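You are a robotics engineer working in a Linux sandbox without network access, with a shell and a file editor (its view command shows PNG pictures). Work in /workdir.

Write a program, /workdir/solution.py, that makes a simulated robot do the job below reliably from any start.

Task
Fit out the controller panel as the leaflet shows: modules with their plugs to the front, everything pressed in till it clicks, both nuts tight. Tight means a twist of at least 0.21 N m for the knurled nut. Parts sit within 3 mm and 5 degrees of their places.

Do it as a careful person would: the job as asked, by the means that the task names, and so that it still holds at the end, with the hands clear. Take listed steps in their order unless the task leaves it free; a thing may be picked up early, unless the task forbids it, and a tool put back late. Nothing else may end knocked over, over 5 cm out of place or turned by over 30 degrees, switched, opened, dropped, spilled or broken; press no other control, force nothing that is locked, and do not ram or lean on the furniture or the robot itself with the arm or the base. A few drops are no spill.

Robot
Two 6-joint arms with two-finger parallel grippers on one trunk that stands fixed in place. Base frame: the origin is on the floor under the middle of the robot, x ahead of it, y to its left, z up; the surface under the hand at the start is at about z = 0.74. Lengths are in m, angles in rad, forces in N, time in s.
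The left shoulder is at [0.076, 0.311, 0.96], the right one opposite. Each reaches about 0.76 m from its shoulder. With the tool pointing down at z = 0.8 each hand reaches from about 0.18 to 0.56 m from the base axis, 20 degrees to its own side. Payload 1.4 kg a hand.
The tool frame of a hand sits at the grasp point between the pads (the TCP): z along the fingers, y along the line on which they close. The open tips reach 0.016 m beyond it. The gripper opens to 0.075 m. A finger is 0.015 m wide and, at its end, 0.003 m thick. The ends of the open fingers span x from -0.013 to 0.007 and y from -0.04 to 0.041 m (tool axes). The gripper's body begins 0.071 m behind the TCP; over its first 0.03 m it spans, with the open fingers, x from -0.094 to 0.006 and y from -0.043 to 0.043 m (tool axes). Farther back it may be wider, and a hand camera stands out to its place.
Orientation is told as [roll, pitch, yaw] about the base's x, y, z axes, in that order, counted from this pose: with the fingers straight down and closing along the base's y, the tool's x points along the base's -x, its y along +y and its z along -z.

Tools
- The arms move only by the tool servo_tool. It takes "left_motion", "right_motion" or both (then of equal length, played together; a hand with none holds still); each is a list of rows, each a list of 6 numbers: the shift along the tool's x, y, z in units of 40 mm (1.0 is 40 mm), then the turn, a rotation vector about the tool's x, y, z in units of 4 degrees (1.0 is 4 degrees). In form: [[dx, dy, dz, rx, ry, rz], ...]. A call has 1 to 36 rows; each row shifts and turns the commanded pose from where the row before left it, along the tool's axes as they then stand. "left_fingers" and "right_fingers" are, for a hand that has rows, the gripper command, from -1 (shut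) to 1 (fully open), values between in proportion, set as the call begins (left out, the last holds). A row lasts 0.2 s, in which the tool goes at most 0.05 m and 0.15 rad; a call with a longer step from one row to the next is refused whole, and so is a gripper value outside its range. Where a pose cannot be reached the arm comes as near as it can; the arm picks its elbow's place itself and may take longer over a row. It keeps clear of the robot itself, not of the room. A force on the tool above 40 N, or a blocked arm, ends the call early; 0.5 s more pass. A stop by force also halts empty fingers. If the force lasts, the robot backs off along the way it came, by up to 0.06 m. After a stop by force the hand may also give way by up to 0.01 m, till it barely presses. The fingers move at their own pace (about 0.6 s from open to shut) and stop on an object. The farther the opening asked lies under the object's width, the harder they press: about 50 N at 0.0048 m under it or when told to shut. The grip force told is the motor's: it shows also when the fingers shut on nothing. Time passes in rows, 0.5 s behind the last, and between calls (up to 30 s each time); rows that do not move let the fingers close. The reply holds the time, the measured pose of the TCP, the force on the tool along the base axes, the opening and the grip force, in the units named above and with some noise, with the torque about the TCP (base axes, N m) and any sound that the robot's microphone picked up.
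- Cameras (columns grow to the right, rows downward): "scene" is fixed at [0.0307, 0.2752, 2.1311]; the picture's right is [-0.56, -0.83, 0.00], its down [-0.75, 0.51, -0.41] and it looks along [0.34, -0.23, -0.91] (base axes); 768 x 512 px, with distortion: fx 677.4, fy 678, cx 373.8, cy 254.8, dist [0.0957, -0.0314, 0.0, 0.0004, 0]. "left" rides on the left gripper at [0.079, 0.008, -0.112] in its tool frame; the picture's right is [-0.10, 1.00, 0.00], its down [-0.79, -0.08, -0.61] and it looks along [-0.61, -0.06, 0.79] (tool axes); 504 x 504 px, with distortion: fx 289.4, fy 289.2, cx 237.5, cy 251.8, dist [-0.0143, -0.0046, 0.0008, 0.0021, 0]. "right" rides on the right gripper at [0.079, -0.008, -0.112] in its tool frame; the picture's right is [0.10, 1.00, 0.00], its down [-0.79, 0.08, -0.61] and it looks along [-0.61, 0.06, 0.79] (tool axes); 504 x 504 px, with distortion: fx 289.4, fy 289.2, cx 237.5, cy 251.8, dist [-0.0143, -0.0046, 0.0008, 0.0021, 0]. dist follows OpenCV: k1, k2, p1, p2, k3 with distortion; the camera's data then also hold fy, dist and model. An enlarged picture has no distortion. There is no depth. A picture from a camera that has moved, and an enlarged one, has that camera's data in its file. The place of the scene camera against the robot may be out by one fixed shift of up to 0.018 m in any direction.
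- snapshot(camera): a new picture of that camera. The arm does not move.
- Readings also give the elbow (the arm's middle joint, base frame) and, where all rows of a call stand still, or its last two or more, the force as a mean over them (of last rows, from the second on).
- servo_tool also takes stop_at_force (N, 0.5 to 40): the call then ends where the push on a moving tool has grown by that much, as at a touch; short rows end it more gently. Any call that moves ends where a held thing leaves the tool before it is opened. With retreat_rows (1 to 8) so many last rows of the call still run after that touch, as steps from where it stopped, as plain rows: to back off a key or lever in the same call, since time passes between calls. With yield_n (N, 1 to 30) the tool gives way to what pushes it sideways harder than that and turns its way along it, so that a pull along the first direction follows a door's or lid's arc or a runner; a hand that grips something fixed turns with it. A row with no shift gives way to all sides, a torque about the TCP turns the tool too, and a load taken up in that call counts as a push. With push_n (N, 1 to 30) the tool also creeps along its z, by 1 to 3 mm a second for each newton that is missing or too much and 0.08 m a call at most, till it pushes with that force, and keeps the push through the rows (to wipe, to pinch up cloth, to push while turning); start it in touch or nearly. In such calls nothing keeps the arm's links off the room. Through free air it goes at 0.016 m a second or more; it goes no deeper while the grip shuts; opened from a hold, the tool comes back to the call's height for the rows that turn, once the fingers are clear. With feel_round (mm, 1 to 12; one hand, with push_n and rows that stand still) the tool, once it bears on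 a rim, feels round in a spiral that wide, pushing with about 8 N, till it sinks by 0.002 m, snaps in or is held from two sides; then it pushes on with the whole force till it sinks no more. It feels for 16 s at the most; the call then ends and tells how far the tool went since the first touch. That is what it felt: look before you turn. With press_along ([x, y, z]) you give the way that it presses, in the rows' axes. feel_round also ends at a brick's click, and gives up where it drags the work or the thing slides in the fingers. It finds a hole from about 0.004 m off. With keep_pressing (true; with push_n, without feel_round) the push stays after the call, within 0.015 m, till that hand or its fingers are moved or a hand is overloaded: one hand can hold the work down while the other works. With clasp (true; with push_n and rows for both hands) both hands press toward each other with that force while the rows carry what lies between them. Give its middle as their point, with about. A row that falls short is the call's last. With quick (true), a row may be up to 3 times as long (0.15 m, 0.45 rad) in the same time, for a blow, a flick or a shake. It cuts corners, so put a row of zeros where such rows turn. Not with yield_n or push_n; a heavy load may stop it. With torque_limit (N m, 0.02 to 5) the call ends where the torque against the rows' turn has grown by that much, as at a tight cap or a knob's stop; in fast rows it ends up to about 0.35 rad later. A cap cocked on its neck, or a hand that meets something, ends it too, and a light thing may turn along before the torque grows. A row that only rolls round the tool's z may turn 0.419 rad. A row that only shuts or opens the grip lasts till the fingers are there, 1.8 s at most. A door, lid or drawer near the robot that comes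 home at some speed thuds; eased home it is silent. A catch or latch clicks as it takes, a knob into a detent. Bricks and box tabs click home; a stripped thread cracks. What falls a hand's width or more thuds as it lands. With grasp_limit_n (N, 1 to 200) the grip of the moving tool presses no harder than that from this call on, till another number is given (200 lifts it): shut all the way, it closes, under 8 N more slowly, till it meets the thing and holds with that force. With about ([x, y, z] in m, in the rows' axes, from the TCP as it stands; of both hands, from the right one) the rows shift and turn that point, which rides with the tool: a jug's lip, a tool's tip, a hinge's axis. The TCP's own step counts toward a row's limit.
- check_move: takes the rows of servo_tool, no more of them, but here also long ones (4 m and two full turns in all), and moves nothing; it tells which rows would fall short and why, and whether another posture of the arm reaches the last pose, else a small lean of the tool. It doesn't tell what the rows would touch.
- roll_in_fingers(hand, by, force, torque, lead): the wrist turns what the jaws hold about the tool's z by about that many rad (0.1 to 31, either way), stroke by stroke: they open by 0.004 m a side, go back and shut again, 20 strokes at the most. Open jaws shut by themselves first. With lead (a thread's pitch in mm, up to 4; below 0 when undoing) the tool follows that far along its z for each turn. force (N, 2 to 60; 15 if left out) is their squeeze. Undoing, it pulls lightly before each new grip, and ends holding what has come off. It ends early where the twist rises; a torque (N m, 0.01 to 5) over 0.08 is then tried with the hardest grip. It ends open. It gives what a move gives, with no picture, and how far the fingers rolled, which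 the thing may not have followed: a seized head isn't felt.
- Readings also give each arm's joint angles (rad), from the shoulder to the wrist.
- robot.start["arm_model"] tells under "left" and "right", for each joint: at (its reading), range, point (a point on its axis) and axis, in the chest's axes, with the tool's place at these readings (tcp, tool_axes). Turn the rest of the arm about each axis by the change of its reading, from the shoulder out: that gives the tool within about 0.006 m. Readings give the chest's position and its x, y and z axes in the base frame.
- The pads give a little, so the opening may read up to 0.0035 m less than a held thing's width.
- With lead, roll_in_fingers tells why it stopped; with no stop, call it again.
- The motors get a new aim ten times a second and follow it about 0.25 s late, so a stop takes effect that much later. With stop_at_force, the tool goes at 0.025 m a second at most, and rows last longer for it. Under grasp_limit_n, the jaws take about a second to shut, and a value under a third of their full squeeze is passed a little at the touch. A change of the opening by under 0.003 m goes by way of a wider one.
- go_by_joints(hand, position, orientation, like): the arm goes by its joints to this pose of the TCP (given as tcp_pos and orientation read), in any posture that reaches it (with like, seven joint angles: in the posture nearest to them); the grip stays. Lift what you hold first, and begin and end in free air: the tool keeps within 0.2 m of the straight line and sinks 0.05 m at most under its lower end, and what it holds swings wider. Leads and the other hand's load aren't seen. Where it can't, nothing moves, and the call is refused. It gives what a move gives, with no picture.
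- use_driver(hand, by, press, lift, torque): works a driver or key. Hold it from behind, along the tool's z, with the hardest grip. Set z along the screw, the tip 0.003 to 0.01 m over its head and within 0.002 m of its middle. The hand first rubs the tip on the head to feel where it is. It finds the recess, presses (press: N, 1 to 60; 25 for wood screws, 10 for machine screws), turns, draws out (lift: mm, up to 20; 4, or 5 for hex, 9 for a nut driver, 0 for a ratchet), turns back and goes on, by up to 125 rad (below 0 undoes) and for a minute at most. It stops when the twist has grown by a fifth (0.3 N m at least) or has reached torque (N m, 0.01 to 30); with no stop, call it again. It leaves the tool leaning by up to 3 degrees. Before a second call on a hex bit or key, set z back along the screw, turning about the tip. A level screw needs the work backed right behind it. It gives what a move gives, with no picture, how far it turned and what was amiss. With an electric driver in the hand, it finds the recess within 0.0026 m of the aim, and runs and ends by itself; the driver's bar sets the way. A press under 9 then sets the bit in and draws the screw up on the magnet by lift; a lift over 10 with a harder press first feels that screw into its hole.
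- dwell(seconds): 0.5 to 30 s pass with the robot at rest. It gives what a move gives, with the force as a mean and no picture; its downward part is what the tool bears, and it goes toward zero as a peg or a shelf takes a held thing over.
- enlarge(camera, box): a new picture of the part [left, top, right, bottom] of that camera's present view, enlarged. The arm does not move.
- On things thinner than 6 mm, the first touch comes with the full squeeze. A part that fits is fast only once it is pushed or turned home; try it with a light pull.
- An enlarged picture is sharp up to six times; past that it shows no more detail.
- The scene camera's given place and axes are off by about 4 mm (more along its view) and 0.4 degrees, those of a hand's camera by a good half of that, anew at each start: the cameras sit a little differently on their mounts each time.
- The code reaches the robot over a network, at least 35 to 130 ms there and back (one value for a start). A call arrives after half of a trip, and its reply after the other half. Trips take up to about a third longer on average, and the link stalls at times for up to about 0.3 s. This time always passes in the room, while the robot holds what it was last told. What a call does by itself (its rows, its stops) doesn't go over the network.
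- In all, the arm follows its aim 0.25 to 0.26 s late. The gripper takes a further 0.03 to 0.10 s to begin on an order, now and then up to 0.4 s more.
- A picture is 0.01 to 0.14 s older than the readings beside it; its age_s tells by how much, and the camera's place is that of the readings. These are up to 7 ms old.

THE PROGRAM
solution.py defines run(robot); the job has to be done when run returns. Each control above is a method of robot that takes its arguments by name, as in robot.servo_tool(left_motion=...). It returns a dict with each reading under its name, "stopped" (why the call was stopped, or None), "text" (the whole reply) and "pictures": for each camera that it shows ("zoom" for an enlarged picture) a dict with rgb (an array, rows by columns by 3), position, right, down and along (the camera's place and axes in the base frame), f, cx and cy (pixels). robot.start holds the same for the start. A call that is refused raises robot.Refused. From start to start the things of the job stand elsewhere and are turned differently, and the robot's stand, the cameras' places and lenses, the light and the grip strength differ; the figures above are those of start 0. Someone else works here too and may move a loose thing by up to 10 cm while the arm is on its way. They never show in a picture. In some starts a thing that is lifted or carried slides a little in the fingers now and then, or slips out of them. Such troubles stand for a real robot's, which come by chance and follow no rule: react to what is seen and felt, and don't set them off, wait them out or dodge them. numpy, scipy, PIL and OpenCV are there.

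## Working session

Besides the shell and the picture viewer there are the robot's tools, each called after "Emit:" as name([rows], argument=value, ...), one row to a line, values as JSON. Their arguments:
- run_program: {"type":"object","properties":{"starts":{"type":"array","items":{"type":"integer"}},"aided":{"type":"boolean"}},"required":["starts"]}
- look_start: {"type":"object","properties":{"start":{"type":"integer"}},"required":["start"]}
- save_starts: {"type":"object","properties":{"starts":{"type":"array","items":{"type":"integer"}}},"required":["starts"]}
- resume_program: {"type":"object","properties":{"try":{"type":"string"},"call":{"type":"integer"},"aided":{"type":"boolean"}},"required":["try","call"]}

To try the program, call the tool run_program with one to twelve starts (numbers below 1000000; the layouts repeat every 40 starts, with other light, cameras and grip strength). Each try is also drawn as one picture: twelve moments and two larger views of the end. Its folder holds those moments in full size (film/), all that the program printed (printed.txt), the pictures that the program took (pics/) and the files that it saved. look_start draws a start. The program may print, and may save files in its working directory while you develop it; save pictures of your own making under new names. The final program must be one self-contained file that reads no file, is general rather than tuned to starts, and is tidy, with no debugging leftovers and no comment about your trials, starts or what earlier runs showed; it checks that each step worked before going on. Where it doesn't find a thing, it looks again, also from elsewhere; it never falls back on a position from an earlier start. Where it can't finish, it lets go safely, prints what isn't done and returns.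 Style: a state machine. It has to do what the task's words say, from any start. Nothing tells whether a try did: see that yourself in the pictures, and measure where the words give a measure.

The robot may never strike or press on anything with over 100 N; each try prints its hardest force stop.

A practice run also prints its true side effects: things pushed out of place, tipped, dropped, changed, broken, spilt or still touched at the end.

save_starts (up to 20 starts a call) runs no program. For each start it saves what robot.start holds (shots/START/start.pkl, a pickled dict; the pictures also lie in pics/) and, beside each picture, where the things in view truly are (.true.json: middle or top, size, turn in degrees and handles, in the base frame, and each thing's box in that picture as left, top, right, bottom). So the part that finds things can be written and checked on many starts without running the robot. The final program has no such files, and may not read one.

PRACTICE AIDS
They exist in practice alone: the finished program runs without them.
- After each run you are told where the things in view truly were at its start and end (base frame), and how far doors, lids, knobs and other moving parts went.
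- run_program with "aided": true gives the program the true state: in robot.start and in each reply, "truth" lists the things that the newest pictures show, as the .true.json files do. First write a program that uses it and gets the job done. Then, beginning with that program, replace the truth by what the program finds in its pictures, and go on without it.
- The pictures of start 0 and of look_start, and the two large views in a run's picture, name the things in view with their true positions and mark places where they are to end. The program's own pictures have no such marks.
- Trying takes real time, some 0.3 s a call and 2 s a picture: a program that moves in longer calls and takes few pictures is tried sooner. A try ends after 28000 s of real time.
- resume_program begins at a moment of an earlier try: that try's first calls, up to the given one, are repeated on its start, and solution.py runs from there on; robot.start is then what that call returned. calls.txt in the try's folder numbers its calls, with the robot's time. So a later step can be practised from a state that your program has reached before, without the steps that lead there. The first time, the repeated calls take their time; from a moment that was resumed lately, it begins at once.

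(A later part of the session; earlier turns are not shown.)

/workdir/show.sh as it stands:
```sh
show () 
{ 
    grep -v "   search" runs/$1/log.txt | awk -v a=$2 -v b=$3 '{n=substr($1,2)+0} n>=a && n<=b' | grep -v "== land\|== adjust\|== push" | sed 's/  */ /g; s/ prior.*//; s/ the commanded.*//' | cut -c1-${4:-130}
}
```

View /workdir/v/a.png

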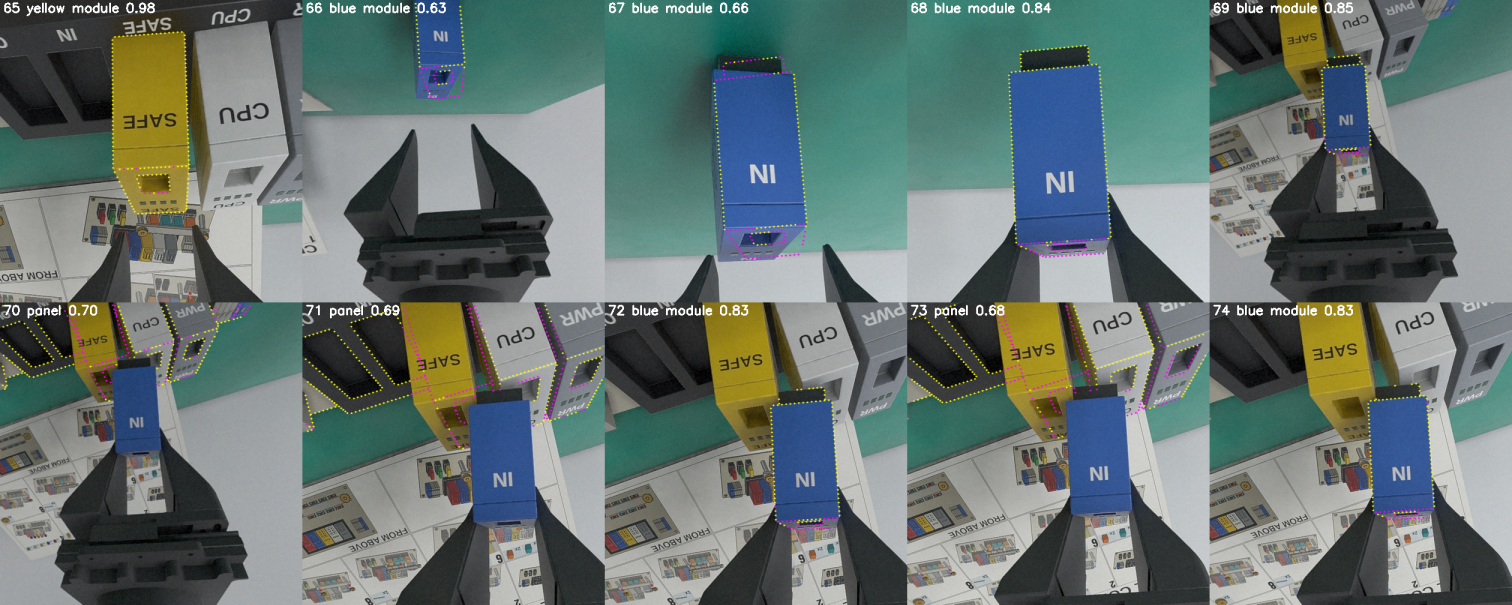

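```bash
cd /workdir && . ./show.sh; show 014_start13 124 170 150 | grep -v "== "; show 014_start13 425 484 150 | grep -v "== [lap]"; 
```

```text
[124 163s] fit#65 blue module 0.80/181 d [-1.5 0.4 -0.1 -0.1 -2.2 0.2]
[124 163s] opening 27.5 hold vs plan [ 2.8 0.4 3. 0.5 -2.1 0.1]
[124 163s] left lean 43 to 0 tip [ 2. -0. 41.] skew 0 seat dz 6 cost 4.6
[125 168s] >> servo_tool stopped in row 18 (left hand): the arm was blocked;
[125 168s] TROUBLE stopped in row 18 (left hand): the arm was blocked;
[128 171s] left lean 43 to 0 tip [ 2. -0. 41.] skew 0 seat dz 6 cost 4.6
[131 176s] fit#66 blue module 0.80/85 d [-0.2 -0.1 0.2 0.2 0.4 0.1]
[131 176s] fit#67 panel 0.82/602 d [ 7.6 -2.8 -0.9 -0.8 -0.7 0.1]
[134 180s] fit#68 panel 0.73/555 d [-1.1 1.4 -2.1 0.4 0.4 0. ]
[134 180s] fit#69 blue module 0.93/127 d [-0.1 -0.4 1.6 0.4 6.7 0.9]
[136 183s] fit#70 panel 0.71/391 d [-1.8 -3.3 -2.5 -0.4 0.5 0.1]
[136 183s] fit#71 blue module 0.29/88 d [-0.3 0.9 0.8 -0.6 -0.3 -0.6]
[136 183s] fit#72 blue module 0.43/100 d [-8.5 -0.8 10.2 -0.5 5.6 0.2]
[136 183s] in place [11.1 4.7 56.3 6.3 -4.6 1.1]
[136 183s] miss [11.1 4.7 46.3 1.8 -4.6 0.9] F [-7.6 2.2 12.7]
[138 188s] fit#73 panel 0.78/539 d [-2.5 -3.4 2.7 -0.2 -0. -0.4]
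[138 188s] fit#74 blue module 0.42/132 d [-0.6 1.2 -1.7 -1.4 0.6 -0.6]
[138 188s] fit#75 blue module 0.56/141 d [-7.1 1. -0.7 -1.4 1.8 -0.1]
[138 188s] in place [ -6.7 -11.7 10.5 1.5 3.1 -1.4]
[138 188s] miss [ -6.7 -11.7 0.5 -3. 3.1 -1.2] F [ 2.6 -4.9 3.3]
[140 192s] fit#76 panel 0.77/518 d [-1.5 -0.7 1.8 -0.3 0. 0.2]
[140 192s] fit#77 blue module 0.41/77 d [-0.6 -0.1 -2.1 0. 2.2 0.2]
[140 192s] fit#78 blue module 0.41/78 d [-1.5 -0.1 -1.9 0.2 2.4 0.2]
[140 192s] in place [-4.5 -4.7 7.3 3.8 1.6 -1. ]
[140 192s] miss [-4.5 -4.7 -2.7 -0.7 1.6 -1. ] F [-6.6 3.8 4.1]
[141 196s] pressed l lean 49 asked 7.0 step [-0. -0. -4.] got [-8.6 9.3 -4.6] moved [ -8.4 -1.6 -12.1 1. 1.6 -0.6]
[142 196s] fit#79 panel 0.83/538 d [-0.4 -0.9 3.9 -0.4 -0.3 0.4]
[142 196s] fit#80 blue module 0.37/74 d [-0.5 -0.6 -1.5 -0.1 1.9 0.5]
[142 196s] fit#81 blue module 0.39/78 d [-4.6 -0.2 -1. 0.1 2.2 0.4]
[142 196s] in place [-15.5 -5. -6.9 4.9 3.4 -1.8]
[142 196s] read [-15.8 -6. -3. 4.5 3.2 -1.5]
[146 201s] fit#82 blue module 0.57/195 d [-8.9 -2.6 2. -4.6 1.5 0.3]
[148 202s] fit#83 blue module 0.57/186 d [-0.4 -0.9 0.4 0. -0.6 -0.6]
[150 204s] fit#84 blue module 0.69/149 d [ 0.4 -1.6 3.8 0.4 1.7 -0.2]
[152 205s] fit#85 blue module 0.62/168 d [-0.7 -0.4 6.3 -0.3 -1. -1.4]
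[154 207s] fit#86 panel 0.74/518 d [-2.4 -4. 4.1 -0.3 -0.2 -0.1]
[154 207s] fit#87 blue module 0.56/184 d [-1.1 0.5 0.2 -1.7 -1.1 -0.5]
[154 207s] regripped 27.5 depth 12.8 miss [-25.6 -14.5 -5. 1.7 3.7 -2.6]
[155 211s] pressed l lean 48 asked 16.0 step [-0. -0. -8.] got [ 7.4 -3.1 -4.4] moved [13.1 8.4 -3.8 -1.9 -2.6 1.3]
[156 211s] fit#88 panel 0.78/481 d [-0.5 1.2 -3.3 0.1 0.3 0.2]
[156 211s] fit#89 blue module 0.52/118 d [-0.6 0.1 -2.2 -1.4 -0.4 -0. ]
[156 211s] fit#90 blue module 0.73/107 d [-1.2 0.4 -7.6 0.3 9.3 0.3]
[156 211s] in place [-20.8 -7.7 -1.4 1.6 10. -0.8]
[157 217s] pressed l lean 51 asked 20.0 step [-0. -0. -8.] got [10.4 -5. -3.6] moved [ 1. 0.6 -0.3 0.1 -0.5 0.3]
[158 217s] fit#91 panel 0.79/484 d [-1.3 2.3 -2.5 0.4 0.3 0.5]
[158 217s] fit#92 blue module 0.72/96 d [-0.5 0.2 0.1 0.2 0.8 0. ]
[158 217s] in place [-20. -8. -2.2 1.4 10.4 -0.8]
[159 220s] >> servo_tool stopped in row 10 (left hand): the arm was blocked;
[159 220s] TROUBLE stopped in row 10 (left hand): the arm was blocked;
[159 220s] pressed l lean 51 asked 24.0 step [-0. -0. -8.] got [-5.3 3.4 2.9] moved [ 0.6 0.2 1.3 -0.3 -0.7 0.2]
[160 220s] fit#93 panel 0.77/477 d [ 0.4 1.7 -2.2 -0. 0.2 0.1]
[160 220s] fit#94 blue module 0.63/117 d [-0.4 0.3 -0.1 0.3 0.5 -0. ]
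[160 220s] in place [-21.2 -7.6 -1.3 1.6 10.2 -0.2]
[160 220s] read [-20.7 -5.9 -3.5 1.6 10.4 -0.2]
[165 225s] fit#95 panel 0.60/409 d [-0. 0.2 0.9 0.3 0. -0.2]
[165 225s] fit#96 blue module 0.65/123 d [-1. 0.4 -6.7 -0.3 -0.8 4.4]
[165 225s] off seat [-17.5 -6.2 -8.3 0.7 7.9 4.1]
[166 231s] right lean 70 from 95 to 90 tip [ 0. 6. 47.] skew 0 seat dz 0 cost 5.8
[168 238s] fit#97 blue module 0.72/78 d [16.4 6.7 12.2 0.1 -8.2 0.1]
[170 239s] fit#98 blue module 0.99/98 d [-3.3 -0.3 -0. -0.7 -0.5 0.3]
[427 640s] fit#220 blue plug 0.86/105 d [ 1.2 0. 0.7 -0.9 3.9 -0.3]
[427 640s] opening 17.0 hold vs plan [ 0.8 -0.4 0.7 -0.9 3.8 -0.3]
[427 640s] == carry blue plug
[427 640s] left lean 49 to 1 tip [-0. 0. 8.] skew 0 seat dz 0 cost 0.2
[427 640s] == hover blue plug
[429 644s] fit#221 blue plug 0.74/27 d [-0.4 -0.1 -0.1 -0.2 -0.3 -0. ]
[429 644s] fit#222 panel 0.76/579 d [-0.7 -4.1 0.8 -0.5 0.2 -0.2]
[431 646s] fit#223 panel 0.58/400 d [-0.1 0.9 0.5 0.2 -0. 0. ]
[431 646s] fit#224 blue plug 0.82/90 d [ 0.2 0. -0.1 -0.9 -0.9 -0. ]
[433 650s] fit#225 panel 0.52/349 d [-2. 2. -1.7 0.1 1.3 -0.1]
[433 650s] in place None
[433 650s] miss [ 0.6 0.2 1.9 0.6 0.2 -0.1] F [-4. 2.1 3.9]
[433 650s] == back_off blue plug
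[435 653s] == hover blue plug
[437 655s] fit#226 blue plug 0.78/27 d [-0.4 -0.1 0.1 -0.1 -0.2 -0. ]
[437 655s] fit#227 panel 0.74/549 d [ 0.5 1.2 -3.2 0. 0.2 0.2]
[439 657s] fit#228 panel 0.53/419 d [-0.2 -0.7 2. -0.3 -0.2 0.1]
[439 657s] fit#229 panel 0.64/399 d [-2.7 -0.4 3. -0. 0.1 1. ]
[439 657s] fit#230 blue plug 0.83/90 d [ 0. 0.1 0. -0.9 -0.8 -0.1]
[441 661s] fit#231 panel 0.62/347 d [-0.5 2.1 -1.2 0.3 -0. 1.6]
[441 661s] fit#232 blue plug 0.83/89 d [ 0.2 0. -0.1 -0.8 1. -0. ]
[441 661s] in place [ 1.6 2.6 4.4 0.3 1.3 -1.5]
[441 661s] miss [ 1.6 2.6 -1.6 0.3 1.3 -1.5] F [ 4.3 -3.3 5.6]
[442 664s] pressed l lean 46 asked 16.0 step [-0. -0. -4.] got [ 6.8 -4.9 -2.3] moved [ 0.4 0.3 -1.3 0.7 -1. 0.4]
[443 664s] fit#233 panel 0.61/344 d [-0.4 2.6 -2.4 0.2 -0.3 2. ]
[443 664s] fit#234 blue plug 0.86/90 d [ 0.1 0.1 -0. -0.8 0.6 -0.1]
[443 664s] in place [ 2.1 2.8 4.3 1.1 1.2 -1.5]
[444 669s] pressed l lean 47 asked 20.0 step [-0. -0. -4.] got [ 3.8 -2.8 -2.3] moved [ 0.8 -0. 0.1 0.1 -0.1 -0.1]
[445 669s] fit#235 panel 0.61/346 d [-0.5 2.2 -2.3 0.1 -0.3 1.9]
[445 669s] fit#236 blue plug 0.85/89 d [-0.2 0.1 0.1 -0.7 0.2 -0.1]
[445 669s] in place [ 2.8 3.2 4.4 1.3 1.3 -1.5]
[445 669s] read [2.1 5.4 2.1 1.4 1. 0.4]
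[447 673s] fit#237 panel 0.50/346 d [-0.6 3.1 -3.2 -0.3 -0.7 -0.6]
[447 673s] in place None
[447 673s] miss [ 1.6 2.6 -1.6 0.3 1.3 -1.5] F [ 1.9 -1.6 4.2]
[447 673s] == back_off blue plug
[449 676s] == set_down blue plug
[451 681s] fit#238 blue plug 0.86/112 d [ 0.1 1.2 0.3 -3.6 0.9 -0.1]
[456 689s] == choose blue plug
[457 695s] right lean 45 from 90 to 0 tip [-1. 0. 8.] skew 0 seat dz 0 cost 1.0
[459 701s] fit#239 blue plug 0.67/31 d [ 3.7 4.7 -0.3 0.1 -0.3 0.9]
[461 702s] fit#240 blue plug 0.74/121 d [-0.3 1.1 -0.5 -0.8 0.1 0.5]
[465 708s] fit#241 blue plug 0.96/97 d [ 0.2 -1.2 1.8 -0.9 0.1 0.5]
[465 708s] opening 17.0 hold vs plan [ 1.7 0. 1.6 -0.1 -0.9 0.5]
[465 708s] == carry blue plug
[465 708s] right lean 46 to -0 tip [-3. -0. 7.] skew 0 seat dz 0 cost 0.8
[465 708s] == hover blue plug
[467 713s] fit#242 blue plug 0.76/27 d [-0.4 -0.1 0. -0.1 -0.1 -0. ]
[467 713s] fit#243 panel 0.75/630 d [ 3.4 -2.5 -3. -0.6 0.2 0. ]
[469 716s] fit#244 panel 0.59/409 d [-0. 1.6 1.1 -0.2 -0.1 0.3]
[469 716s] fit#245 blue plug 0.83/94 d [-0.5 0. 0.2 -0.1 -0.3 0.2]
[471 719s] fit#246 panel 0.52/365 d [ 3.4 2.6 -3.4 -0.2 0.1 -0.5]
[471 719s] in place None
[471 719s] miss [ 1.6 2.6 -1.6 0.3 1.3 -1.5] F [1.4 0.9 7.6]
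[471 719s] == back_off blue plug
[473 722s] == hover blue plug
[475 724s] fit#247 blue plug 0.78/28 d [-0. -0.1 -0. -0.1 -0.2 0. ]
[475 724s] fit#248 panel 0.73/633 d [-0.6 0.4 -1.5 -0. 0.2 -0.1]
[477 726s] fit#249 panel 0.61/401 d [-0.3 0.9 0.7 -0.2 -0.1 0.2]
[477 726s] fit#250 blue plug 0.84/96 d [-0.3 0. 0.1 -0.1 -0.1 0.3]
[479 730s] fit#251 panel 0.61/329 d [ 4.2 0.4 -2.5 0.1 -0.6 0.3]
[479 730s] fit#252 blue plug 0.77/111 d [-0.1 -0. 0.6 -0.1 -1.1 -0.1]
[479 730s] in place [-5.1 0.4 7.1 0. -0.4 -0.5]
[479 730s] miss [-5.1 0.4 1.1 0. -0.4 -0.5] F [4.5 3.7 4.4]
[481 733s] fit#253 panel 0.59/378 d [ 0.9 2. -1.4 0.6 0.8 -1. ]
[481 733s] fit#254 blue plug 0.83/104 d [-0. -0. -0.2 0.2 -0.7 0.1]
[481 733s] in place [ 4.2 0.1 7. 0.3 -2.8 1. ]
[481 733s] miss [ 4.2 0.1 1. 0.3 -2.8 1. ] F [-6.7 -5. 3.9]
[483 737s] fit#255 panel 0.81/340 d [-1.8 0.6 -0.7 -0.1 0.2 0.3]
[483 737s] fit#256 blue plug 0.80/92 d [-0.3 -0. -0.1 0.1 0.2 0.1]
[483 737s] in place [ 0.4 0. 4.9 0.2 0.9 -0.5]
[483 737s] miss [ 0.4 0. -1.1 0.2 0.9 -0.5] F [2.1 1.8 5. ]
[484 740s] >> servo_tool None heard: snap
[484 740s] pressed r lean 42 asked 16.0 step [0. 0. 0.] got [-94.9 -70.5 -17.2] moved [-0.7 -1.3 -5.6 -0.3 0.1 -0.3]
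[484 740s] read [-2.1 -0.8 -1.3 -0.2 1.3 -0.5]
```

```bash
cd /workdir; grep -v "   search" runs/014_start0/log.txt | sed -n 2p | cut -c1-600; sed -n 52,76p runs/014_start0/calls.txt | tr '\n' ';'
```

```text
[12 6s]     panel [564.  26. 740.   0.   0.  -0.] | plug rack [472. 322. 740.   0.  -0.  -0.] | fuse rack [ 555. -231.  740.    0.   -0.   -0.] | rest [ 650. -239.  740.    0.   -0.   -0.] | grey module [543. 250. 740.   0.   0.  17.] | white module [741. 296. 740.  -0.   0. -20.] | yellow module [664. 416. 740.  -0.   0.  -7.] | blue module [644. 292. 740.   0.   0.  15.] | red module [603. 351. 740.   0.   0. -13.] | grey plug [472. 359. 743.   0.  -0.  -0.] | white plug [472. 283. 743.  -0.  -0.  -0.] | yellow plug [472. 397. 743.   0.  -0.  -0.] | blue plug [472. 321. 743.   0.  -0.  -0.] 
52 81.8 s snapshot;53 83.7 s servo_tool;54 83.8 s enlarge;55 88.2 s servo_tool;56 89.1 s servo_tool;57 90.5 s servo_tool;58 91.4 s go_by_joints;59 94.2 s servo_tool;60 94.4 s snapshot;61 94.5 s enlarge;62 94.7 s enlarge;63 94.8 s enlarge;64 94.9 s enlarge;65 95.1 s enlarge;66 95.2 s enlarge;67 95.4 s enlarge;68 95.5 s enlarge;69 95.7 s enlarge;70 104.1 s servo_tool;71 104.2 s snapshot;72 106.2 s servo_tool;73 106.3 s enlarge;74 110.4 s servo_tool;75 110.5 s snapshot;76 115.4 s servo_tool;
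```

View /workdir/start0/pics/000_scene.png

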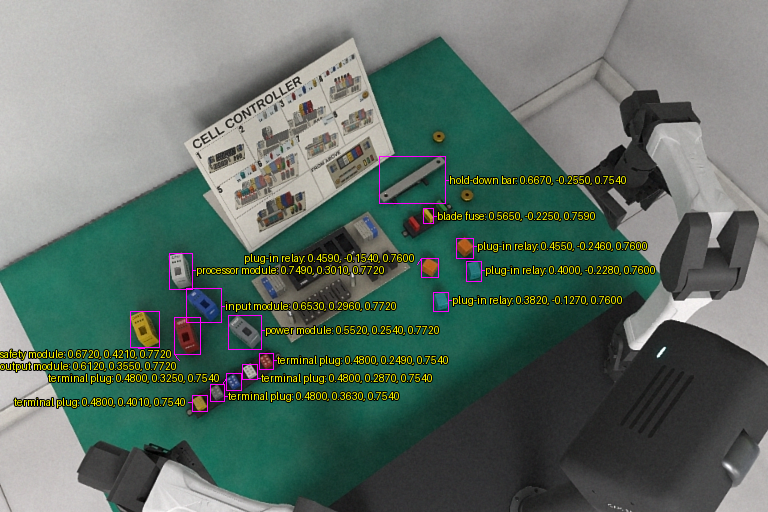

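```bash
cd /workdir && cat an17.py; python an17.py 014_start0 51 59; python an17.py 014_start0 70 76; cat src/a_geo.py | sed -n 1,125p | grep -n "def " 
```

```text
from an12 import *
np.set_printoptions(precision=0,suppress=True,linewidth=220)
run=sys.argv[1];a,b=map(int,sys.argv[2:4])
for c in calls(run):
    if a<=c['i']<=b:
        ch=c['ch']; print(c['i'],c['s'][0],len(c['seq'])-1,'cmd',c['seq'][-1][:3,3]*1e3,'act',c['after'][:3,3]*1e3,'aim',ch.inverse(c['seq'][-1])*1e3,'aim-q',(ch.inverse(c['seq'][-1])-ch.inverse(c['after']))*1e3,[l[:150] for l in c['r']['text'].split('\n') if not l.startswith(('t:','left_','right_','chest','left j','right j','stops so'))])
print(ch.low,ch.high,round(ch.straight,3))
51 l 13 cmd [750. 309. 843.] act [754. 307. 855.] aim [ -22. 1314.  501.  421. 1505. -104.] aim-q [-4. 12.  4. 13. -6. -8.] []
53 l 5 cmd [744. 311. 794.] act [745. 308. 801.] aim [ -24. 1435.  411.  452. 1515.  -95.] aim-q [ -4.  22. -25.  10.   2.  -0.] []
55 l 16 cmd [472. 305. 900.] act [468. 303. 894.] aim [ -25.  620. 1313. 1076. 1512. -114.] aim-q [ -4.  19. -57.  43.   0.  -5.] ['stopped in row 16 (left hand): the arm was blocked; the commanded pose is now the measured one']
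56 l 1 cmd [468. 303. 892.] act [472. 302. 897.] aim [ -20.  611. 1359. 1042. 1512. -110.] aim-q [-2.  9.  5.  8.  0. -2.] []
57 l 4 cmd [474. 303. 924.] act [480. 303. 924.] aim [ -20.  589. 1268. 1123. 1512. -110.] aim-q [ -0. -18.  29.  -5.  -0.  -2.] []
59 l 11 cmd [216. 408. 910.] act [218. 410. 909.] aim [-716.  154. 2033. 1225. 1474.  112.] aim-q [-5. -8.  7.  5. -4.  6.] []
[-3. -2.  0. -2.  0. -2.] [3. 2. 3. 2. 3. 2.] 0.24
70 l 22 cmd [748. 306. 834.] act [753. 307. 849.] aim [ -14. 1335.  487.  430. 1521. -102.] aim-q [ 3. 20. -3. 19.  5. -3.] []
72 l 6 cmd [737. 305. 785.] act [737. 307. 792.] aim [ -12. 1391.  527.  400. 1525.  -96.] aim-q [  5.  27. -35.  17.   5.   3.] []
74 l 16 cmd [462. 300. 894.] act [464. 302. 894.] aim [ -13.  618. 1343. 1085. 1511. -113.] aim-q [  3.  12. -20.  28.  -3.  -6.] []
76 l 11 cmd [213. 407. 908.] act [216. 408. 907.] aim [-719.  180. 2025. 1245. 1480.  113.] aim-q [-12.  -8.   7.   8.  -4.  -1.] []
[-3. -2.  0. -2.  0. -2.] [3. 2. 3. 2. 3. 2.] 0.24
23:def unit(v):
28:def turn(rotvec):
32:def turn_of(R):
36:def turned_about(axis, angle, v):
42:def angle_about(axis, u, v):
47:def turn_between(u, v):
52:def frame(p=(0, 0, 0), R=None):
60:def shift(x=0.0, y=0.0, z=0.0):
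65:def yawed(angle):
69:def leaning(yaw, lean):
74:def inv(T):
78:def apply(T, points):
82:def nudged(T, step, pivot=None):
89:def gap(T, goal):
94:def gap_at(T, goal, pivot):
99:def between(T, goal, share):
103:def raised(T, height):
107:def yaw_of(T):
111:def tilt_of(T):
115:def upward_axis(T):
120:def wrapped(angle, period=2 * np.pi):
124:def ramp(x, low, high):
```

```bash
cd /workdir && cat src/b_vis.py
```

```text
# ---------------------------------------------------------------- shapes

class Shape:
    """A rigid thing made of convex solids and of outlines on their faces (given in mm)."""

    def __init__(self):
        self.solids = []
        self.paints = []
        self.edges = []

    def prism(self, outline, z0, z1, colour, radius=0.0, smooth=False, creases=True, flanks=None):
        """An upright prism over a counter-clockwise outline; without a colour it only hides and blocks."""
        flanks = flanks or colour
        outline = np.asarray(outline, float)
        low = np.c_[outline, np.full(len(outline), z0)] * MM
        high = np.c_[outline, np.full(len(outline), z1)] * MM
        along = np.roll(low, -1, 0) - low
        sides = unit(np.c_[along[:, 1], -along[:, 0], along[:, 2]])
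        normals = np.vstack([sides, UP, -UP])
        offsets = np.r_[(sides * low).sum(1), z1 * MM, -z0 * MM]
        self.solids.append((normals, offsets, np.vstack([low, high])))
        self.paints.append(colour)
        if colour is not None:
            for i in range(len(outline)):
                j = (i + 1) % len(outline)
                self.edge(high[i], high[j], sides[i], UP, colour, radius, creases)
                self.edge(low[i], low[j], sides[i], -UP, flanks, radius, creases)
                self.edge(low[j], high[j], sides[i], sides[j], flanks,
                          0 if smooth else radius, creases and not smooth)
        return self

    def box(self, x, y, z, colour, **look):
        return self.prism(rectangle(x, y), z[0], z[1], colour, **look)

    def hull(self, points):
        points = np.asarray(points, float) * MM
        planes = np.unique(ConvexHull(points).equations.round(7), axis=0)
        self.solids.append((planes[:, :3], -planes[:, 3], points))
        self.paints.append(None)
        return self

    def opening(self, outline, z, colour):
        """The rim of a hole in an upward face of the given colour."""
        rim = np.c_[outline, np.full(len(outline), z)] * MM
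        for a, b in zip(rim, np.roll(rim, -1, 0)):
            self.edge(b, a, UP, UP, colour, 0, True)
        return self

    def joined(self, other, pose):
        """This shape with another fixed to it."""
        both, R = Shape(), pose[:3, :3]
        both.solids = self.solids + [(normals @ R.T, offsets + normals @ R.T @ pose[:3, 3], apply(pose, corners))
                                     for normals, offsets, corners in other.solids]
        both.paints = self.paints + other.paints
        both.edges = self.edges + [np.r_[apply(pose, row[:3]), apply(pose, row[3:6]), R @ row[6:9], R @ row[9:12],
                                         row[12:]] for row in other.edges]
        return both

    def edge(self, a, b, face, other_face, colour, radius, crease):
        self.edges.append(np.r_[a, b, face, other_face, colour, radius * MM, crease])

    def table(self):
        return np.array(self.edges, float)

    def corners(self):
        return np.vstack([solid[2] for solid in self.solids])

    def skin(self):
        """Points all over the solids, closer together on the small ones."""
        skin = []
        for _, _, corners in self.solids:
            spacing = np.clip(np.linalg.norm(np.ptp(corners, axis=0)) / 14, 3 * MM, 9 * MM)
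            shares = np.array([(i, j, 16 - i - j) for i in range(17) for j in range(17 - i)]) / 16
            points = (shares @ corners[ConvexHull(corners).simplices]).reshape(-1, 3)
            cells = (points / (spacing * np.array([1, 0.5, 1]))).round()
            skin += [corners, points[np.unique(cells, axis=0, return_index=True)[1]]]
        return np.vstack(skin)

    def hides(self, eye, points, slack=0.0):
        """Which of the points lie behind or inside a solid, seen from the eye (own axes)."""
        rays = points - eye
        hidden = np.zeros(len(points), bool)
        for normals, offsets, _ in self.solids:
            room = offsets + slack - normals @ eye
            rate = rays @ normals.T
            reach = room / np.where(np.abs(rate) < 1e-12, 1e-12, rate)
            enter = np.where(rate < 0, reach, 0).max(1)
            leave = np.where(rate >= 0, reach, 1).min(1)
            hidden |= (enter < leave) & (enter < 1)
        return hidden

    def top_under(self, point):
        """The height of the highest upright solid under or over a point (own axes), or 0."""
        return max([0.0] + [corners[:, 2].max() for normals, offsets, corners in self.solids
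                            if (normals[:-2] @ point < offsets[:-2]).all()])


def rectangle(x, y):
    return np.array([[x[0], y[0]], [x[1], y[0]], [x[1], y[1]], [x[0], y[1]]], float)


def polygon(x, y, radius, sides=20, phase=0.0):
    angle = phase + np.arange(sides) * 2 * np.pi / sides
    return np.c_[x + radius * np.cos(angle), y + radius * np.sin(angle)]


def around(middle, half):
    return middle - half, middle + half


# ---------------------------------------------------------------- pictures

class Picture:
    """A camera picture with its lens and its pose; a coarser grain widens the search for edges in it."""

    def __init__(self, shot, pose=None, grain=1.0):
        self.rgb = np.asarray(shot["rgb"], np.float32)
        self.grain = grain
        axes = np.array([shot["right"], shot["down"], shot["along"]], float).T
        self.pose = frame(shot["position"], Rotation.from_matrix(axes).as_matrix()) if pose is None else pose
        self.focal = np.array([shot["f"], shot.get("fy", shot["f"])], float)
        self.centre = np.array([shot["cx"], shot["cy"]], float)
        self.dist = np.array(shot.get("dist", np.zeros(5)), float)
        self.size = np.array(self.rgb.shape[1::-1])

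    @property
    def eye(self):
        return self.pose[:3, 3]

    def project(self, points):
        """Pixels of the points; those behind the camera land far outside."""
        local = (np.asarray(points) - self.eye) @ self.pose[:3, :3]
        xy = local[..., :2] / np.maximum(local[..., 2:], 1e-3)
        x, y = xy[..., 0], xy[..., 1]
        r2 = np.minimum(x * x + y * y, 1.8)
        k1, k2, p1, p2, k3 = self.dist
        gain = 1 + r2 * (k1 + r2 * (k2 + r2 * k3))
        x0, y0 = np.clip(x, -1.3, 1.3), np.clip(y, -1.3, 1.3)
        bent = np.stack([x * gain + 2 * p1 * x0 * y0 + p2 * (r2 + 2 * x0 * x0),
                         y * gain + 2 * p2 * x0 * y0 + p1 * (r2 + 2 * y0 * y0)], -1)
        return np.where(local[..., 2:] > 0.01, bent * self.focal + self.centre, -1e4)

    def rays(self, pixels):
        matrix = np.array([[self.focal[0], 0, self.centre[0]], [0, self.focal[1], self.centre[1]], [0, 0, 1]])
        xy = cv2.undistortPoints(np.asarray(pixels, float).reshape(-1, 1, 2), matrix, self.dist)[:, 0]
        return unit(np.c_[xy, np.ones(len(xy))] @ self.pose[:3, :3].T)

    def inside(self, pixels, margin=3):
        return ((pixels > margin) & (pixels < self.size - 1 - margin)).all(-1)

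    def sample(self, pixels, image=None):
        flat = np.asarray(pixels, np.float32).reshape(-1, 2)
        count = len(flat)
        flat = np.vstack([flat, np.zeros((-count % 1024 or (count == 0) * 1024, 2), np.float32)])
        image = self.rgb if image is None else image
        out = cv2.remap(image, flat.reshape(-1, 1024, 2), None, cv2.INTER_LINEAR, borderMode=cv2.BORDER_REPLICATE)
        return out.reshape((-1,) + image.shape[2:])[:count].reshape(np.shape(pixels)[:-1] + image.shape[2:])


def likeness(seen, colour):
    """How well (0 to 1) a seen colour fits a paint under unknown shading.
    A mirror may show any colour, and brass may glare white."""
    colour = np.asarray(colour, np.float32)
    shade = np.clip((seen * colour).sum(-1) / ((colour * colour).sum(-1) + 1), 0.3, 1.45)
    miss = np.linalg.norm(seen - shade[..., None] * colour, axis=-1)
    fit = np.where(colour.any(-1), 1 / (1 + (miss / (14 + 0.17 * np.linalg.norm(seen, axis=-1))) ** 4), 0.7)
    return np.maximum(fit, ramp(seen[..., :2].min(-1), 180, 225) * (colour == PAINT["brass"]).all(-1))


class Outline:
    """Points along those edges of a shape that a picture should show."""

    def __init__(self, picture, shape, pose, others=(), spacing=7.0, limit=700):
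        self.picture = picture
        table = shape.table
        eye = apply(inv(pose), picture.eye)
        sight = unit(eye - (table[:, :3] + table[:, 3:6]) / 2)
        facing = np.c_[(table[:, 6:9] * sight).sum(1), (table[:, 9:12] * sight).sum(1)]
        rim = (facing.max(1) > 0) & (facing.min(1) <= 0)
        crease = (facing.min(1) > 0.08) & (table[:, 16] > 0)
        ends = picture.project(apply(pose, table[:, :6].reshape(-1, 2, 3)))
        length = np.minimum(np.linalg.norm(ends[:, 1] - ends[:, 0], axis=1), 1500)
        counts = np.where(rim | crease, np.maximum(np.round(length / spacing - 0.3), length > 2.5), 0).astype(int)
        edge = np.repeat(np.arange(len(table)), counts)
        share = (np.arange(len(edge)) - np.repeat(np.cumsum(counts) - counts, counts) + 0.7) / (counts[edge] + 0.4)
        points = self.points_on(table, edge, share, rim[edge], eye)
        keep = np.flatnonzero(picture.inside(picture.project(apply(pose, points)), 4))
        keep = keep[np.linspace(0, len(keep) - 1, min(len(keep), 2 * limit)).astype(int)]
        near = points[keep] + unit(eye - points[keep]) * (0.4 * MM + 3 * table[edge[keep], 15:16])
        shown = ~shape.hides(eye, near, -0.05 * MM)
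        for other, other_pose, slack in others:
            back = inv(other_pose)
            shown &= ~other.hides(apply(back, picture.eye), apply(back @ pose, near), slack)
        keep = keep[shown]
        keep = keep[np.linspace(0, len(keep) - 1, min(len(keep), limit)).astype(int)]
        self.edge, self.share, self.rim, self.points = edge[keep], share[keep], rim[edge[keep]], points[keep]
        row = table[self.edge]
        self.colour = row[:, 12:15]
        self.trust = np.where((self.rim | (row[:, 15] == 0)) & self.colour.any(1), 1.0, 0.4)
        self.span = np.minimum(length[self.edge] / np.maximum(counts[self.edge], 1), spacing)
        along = unit(row[:, 3:6] - row[:, :3])
        self.pixels = picture.project(apply(pose, self.points))
        self.along = unit(picture.project(apply(pose, self.points + along * 1e-4)) - self.pixels)
        self.normal = self.along[:, ::-1] * [1, -1]
        outward = np.where(self.rim[:, None], row[:, 6:9] + row[:, 9:12], np.cross(along, row[:, 6:9]))
        side = ((picture.project(apply(pose, self.points + outward * 1e-4)) - self.pixels) * self.normal).sum(1)
        self.normal *= np.where(side < 0, -1, 1)[:, None]

    @staticmethod
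    def points_on(table, edge, share, rim, eye):
        row = table[edge]
        points = row[:, :3] + (row[:, 3:6] - row[:, :3]) * share[:, None]
        corner = row[:, 6:9] + row[:, 9:12]
        grazed = unit(np.cross(row[:, 3:6] - row[:, :3], points - eye))
        grazed *= np.sign((grazed * corner).sum(1))[:, None]
        return points + row[:, 15:16] * (np.where(rim[:, None], grazed, unit(corner)) - corner)

    def __len__(self):
        return len(self.points)

    def measure(self, reach, blur):
        """Finds up to three colour steps across the outline at each point."""
        steps = np.arange(-reach - 5, reach + 6)
        slide = np.linspace(-0.4, 0.4, 5)[None, :, None] * self.span[:, None, None] * self.along[:, None, :]
        grid = (self.pixels[:, None, :] + slide)[:, None] + steps[None, :, None, None] * self.normal[:, None, None, :]
        profile = self.picture.sample(grid).mean(2)
        slope = np.linalg.norm(ndimage.gaussian_filter1d(profile, blur, axis=1, order=1), axis=2)
        level = ndimage.gaussian_filter1d(np.linalg.norm(profile, axis=2), 2.5, axis=1)
        contrast = slope / (level + 90)
        strength = contrast ** 2 / (contrast ** 2 + 0.012 ** 2) * (0.55 + np.minimum(contrast / 0.2, 0.45))
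        strength *= np.roll(likeness(profile, self.colour[:, None, :]), 3, axis=1)
        peak = (slope >= np.roll(slope, 1, 1)) & (slope > np.roll(slope, -1, 1)) & (np.abs(steps) <= reach)
        strength *= peak & self.picture.inside(grid[:, :, 2], 1)
        best = np.argsort(-strength, axis=1)[:, :3].clip(1, len(steps) - 2)
        before, at, after = (np.take_along_axis(slope, best + k, 1) for k in (-1, 0, 1))
        fine = np.clip(0.5 * (before - after) / np.minimum(before - 2 * at + after, -1e-6), -0.5, 0.5)
        self.offsets = steps[best] + fine
        self.strength = np.take_along_axis(strength, best, 1)

    def match(self, pose, width):
        """Each point's miss (px) to its likeliest colour step, and that step's weight."""
        moved = ((self.picture.project(apply(pose, self.points)) - self.pixels) * self.normal).sum(1)
        miss = self.offsets - moved[:, None]
        weight = self.strength / (1 + (miss / width) ** 2) ** 2
        best = weight.argmax(1)[:, None]
        return np.take_along_axis(miss, best, 1)[:, 0], np.take_along_axis(weight, best, 1)[:, 0]

    def slopes(self, pose, pivot):
        """How each point moves across the outline (px) as the pose is nudged."""
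        points = apply(pose, self.points)
        here = self.picture.project(points)
        by_shift = np.stack([((self.picture.project(points + d) - here) * self.normal).sum(1)
                             for d in np.eye(3) * 1e-5], 1) / 1e-5
        return np.c_[by_shift, np.cross(points - pivot, by_shift)]


class Fit:
    """A pose found in pictures: with the share of its outline that was met, and its uncertainty."""

    def __init__(self, pose, score=0.0, count=0, doubt=None):
        self.pose, self.score, self.count, self.doubt = pose, score, count, doubt


def doubt_of(shifts, turns, axes=None):
    """The covariance of a pose that is good to so many mm and degrees along the given axes."""
    sigma = np.r_[np.broadcast_to(shifts, 3) * MM, np.broadcast_to(turns, 3) * DEG]
    both = np.kron(np.eye(2), np.eye(3) if axes is None else axes)
    return both @ np.diag(sigma ** 2) @ both.T


def fit_pose(pictures, shape, start, doubt, others=(), reaches=(10, 5, 3), guess=None, pivot=None):
    """Draws a shape's edges onto the colour steps of the pictures, held near a guess with this doubt."""
    prior = np.linalg.inv(doubt)
    guess = start if guess is None else guess
    anchor = np.zeros(3) if pivot is None else apply(inv(guess), pivot)
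    pose = start
    for reach in reaches:
        outlines = [o for o in (Outline(p, shape, pose, others) for p in pictures) if len(o)]
        if sum(map(len, outlines)) < 12:
            return Fit(pose)
        for outline in outlines:
            outline.measure(round(reach * outline.picture.grain), 1.0 if reach < 8 else 1.3)
        for width in np.geomspace(0.8 * reach, max(1.0, 0.2 * reach), 6):
            centre = apply(pose, anchor)
            away = np.r_[apply(guess, anchor) - centre, gap(pose, guess)[3:]]
            normal, pull = prior.copy(), prior @ away
            for outline in outlines:
                miss, weight = outline.match(pose, width * outline.picture.grain)
                slopes = outline.slopes(pose, centre)
                weighted = slopes.T * (weight * outline.trust / (1.0 + 0.5 * width ** 2) / outline.picture.grain)
                normal += weighted @ slopes
                pull += weighted @ miss
            pose = nudged(pose, np.linalg.solve(normal, pull), centre)
    met = np.concatenate([np.minimum(o.match(pose, 1.8 * o.picture.grain)[1] / 0.45, 1) * o.trust for o in outlines])
    score = met.sum() / sum(o.trust.sum() for o in outlines)
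    return Fit(pose, score, len(met), np.linalg.inv(normal))


def sweep(picture, shape, guesses, doubt, pivot, others=(), keep=3):
    """Slides the guesses across the picture as far as the doubt allows; gives the poses that match best."""
    tried = []
    for guess in guesses:
        outline = Outline(picture, shape, guess, others, limit=200)
        if len(outline) < 12:
            continue
        root = np.linalg.cholesky(doubt)
        points = apply(guess, outline.points)
        moves = np.array([picture.project(apply(nudged(np.eye(4), 0.1 * step, pivot), points)) - outline.pixels
                          for step in root.T]) / 0.1
        drift = moves.mean(1)
        _, sizes, ways = np.linalg.svd((moves - drift[:, None]).reshape(6, -1).T, full_matrices=False)
        radius = np.clip(3 * np.linalg.norm(drift, 2), 5, 70)
        count = min(3, int(sizes[0] / np.sqrt(len(points)) / max(1.5, radius / 15)))
        for share in np.linspace(-2, 2, 2 * count + 1) if count else [0]:
            step = root @ (share * (ways[0] - np.linalg.pinv(drift.T) @ drift.T @ ways[0]))
            tried.append((nudged(guess, step, pivot), root @ np.linalg.pinv(drift.T), radius))
    if not tried:
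        return []
    radius = max(entry[2] for entry in tried)
    scale = max(1.0, radius / 22)
    smooth = cv2.GaussianBlur(picture.rgb, (0, 0), 1.1 * scale)
    level = np.linalg.norm(smooth, axis=2)[..., None] + 90
    dx, dy = (cv2.Sobel(smooth, cv2.CV_32F, *d, scale=scale / 8) / level for d in ((1, 0), (0, 1)))
    tensor = np.dstack([(dx * dx).sum(2), (dx * dy).sum(2), (dy * dy).sum(2)])
    ticks = np.arange(-radius, radius + 0.1, 1.5 * scale)
    slides = np.stack(np.meshgrid(ticks, ticks), -1)
    paints, found = {}, []
    for pose, follow, _ in tried:
        outline = Outline(picture, shape, pose, others, limit=200)
        if len(outline) < 12:
            continue
        spots = outline.pixels + slides[:, :, None, :]
        nx, ny = outline.normal.T
        t = picture.sample(spots, tensor)
        across = t[..., 0] * nx * nx + 2 * t[..., 1] * nx * ny + t[..., 2] * ny * ny
        vote = np.maximum(3 * across - 2 * (t[..., 0] + t[..., 2]), 0)
        vote = np.sqrt(vote / (vote + 0.035 ** 2)) * picture.inside(spots, 0)
        for colour in np.unique(outline.colour, axis=0):
            if tuple(colour) not in paints:
                paints[tuple(colour)] = likeness(smooth, colour).astype(np.float32)
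            own = (outline.colour == colour).all(1)
            inner = spots[:, :, own] - outline.normal[own] * (1.5 + 1.5 * scale)
            vote[:, :, own] *= picture.sample(inner, paints[tuple(colour)])
        score = (vote * outline.trust).sum(2) / (outline.trust.sum() + 8)
        for row, column in np.argwhere((score == ndimage.maximum_filter(score, 7)) & (score > 0.6 * score.max())):
            found.append((score[row, column], nudged(pose, follow @ slides[row, column], pivot)))
    return [pose for _, pose in sorted(found, key=lambda entry: -entry[0])[:keep]]


def find_pose(pictures, shape, guess, doubt, pivot, others=(), good=0.8):
    """Fits a shape at the guess and, unless that is plainly right, wherever else the doubt lets it be."""
    def merit(fit):
        miss = gap_at(guess, fit.pose, pivot)
        return fit.score - 0.01 * np.clip(miss @ np.linalg.solve(doubt, miss) - 8, 0, 25)

    fits = [fit_pose(pictures, shape, guess, doubt, others, pivot=pivot)]
    if fits[0].score < good:
        fits += [fit_pose(pictures, shape, start, doubt, others, (12, 7, 4, 3), guess, pivot)
                 for start in sweep(pictures[0], shape, [guess], doubt, pivot, others)]
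    return max(fits, key=merit)
```

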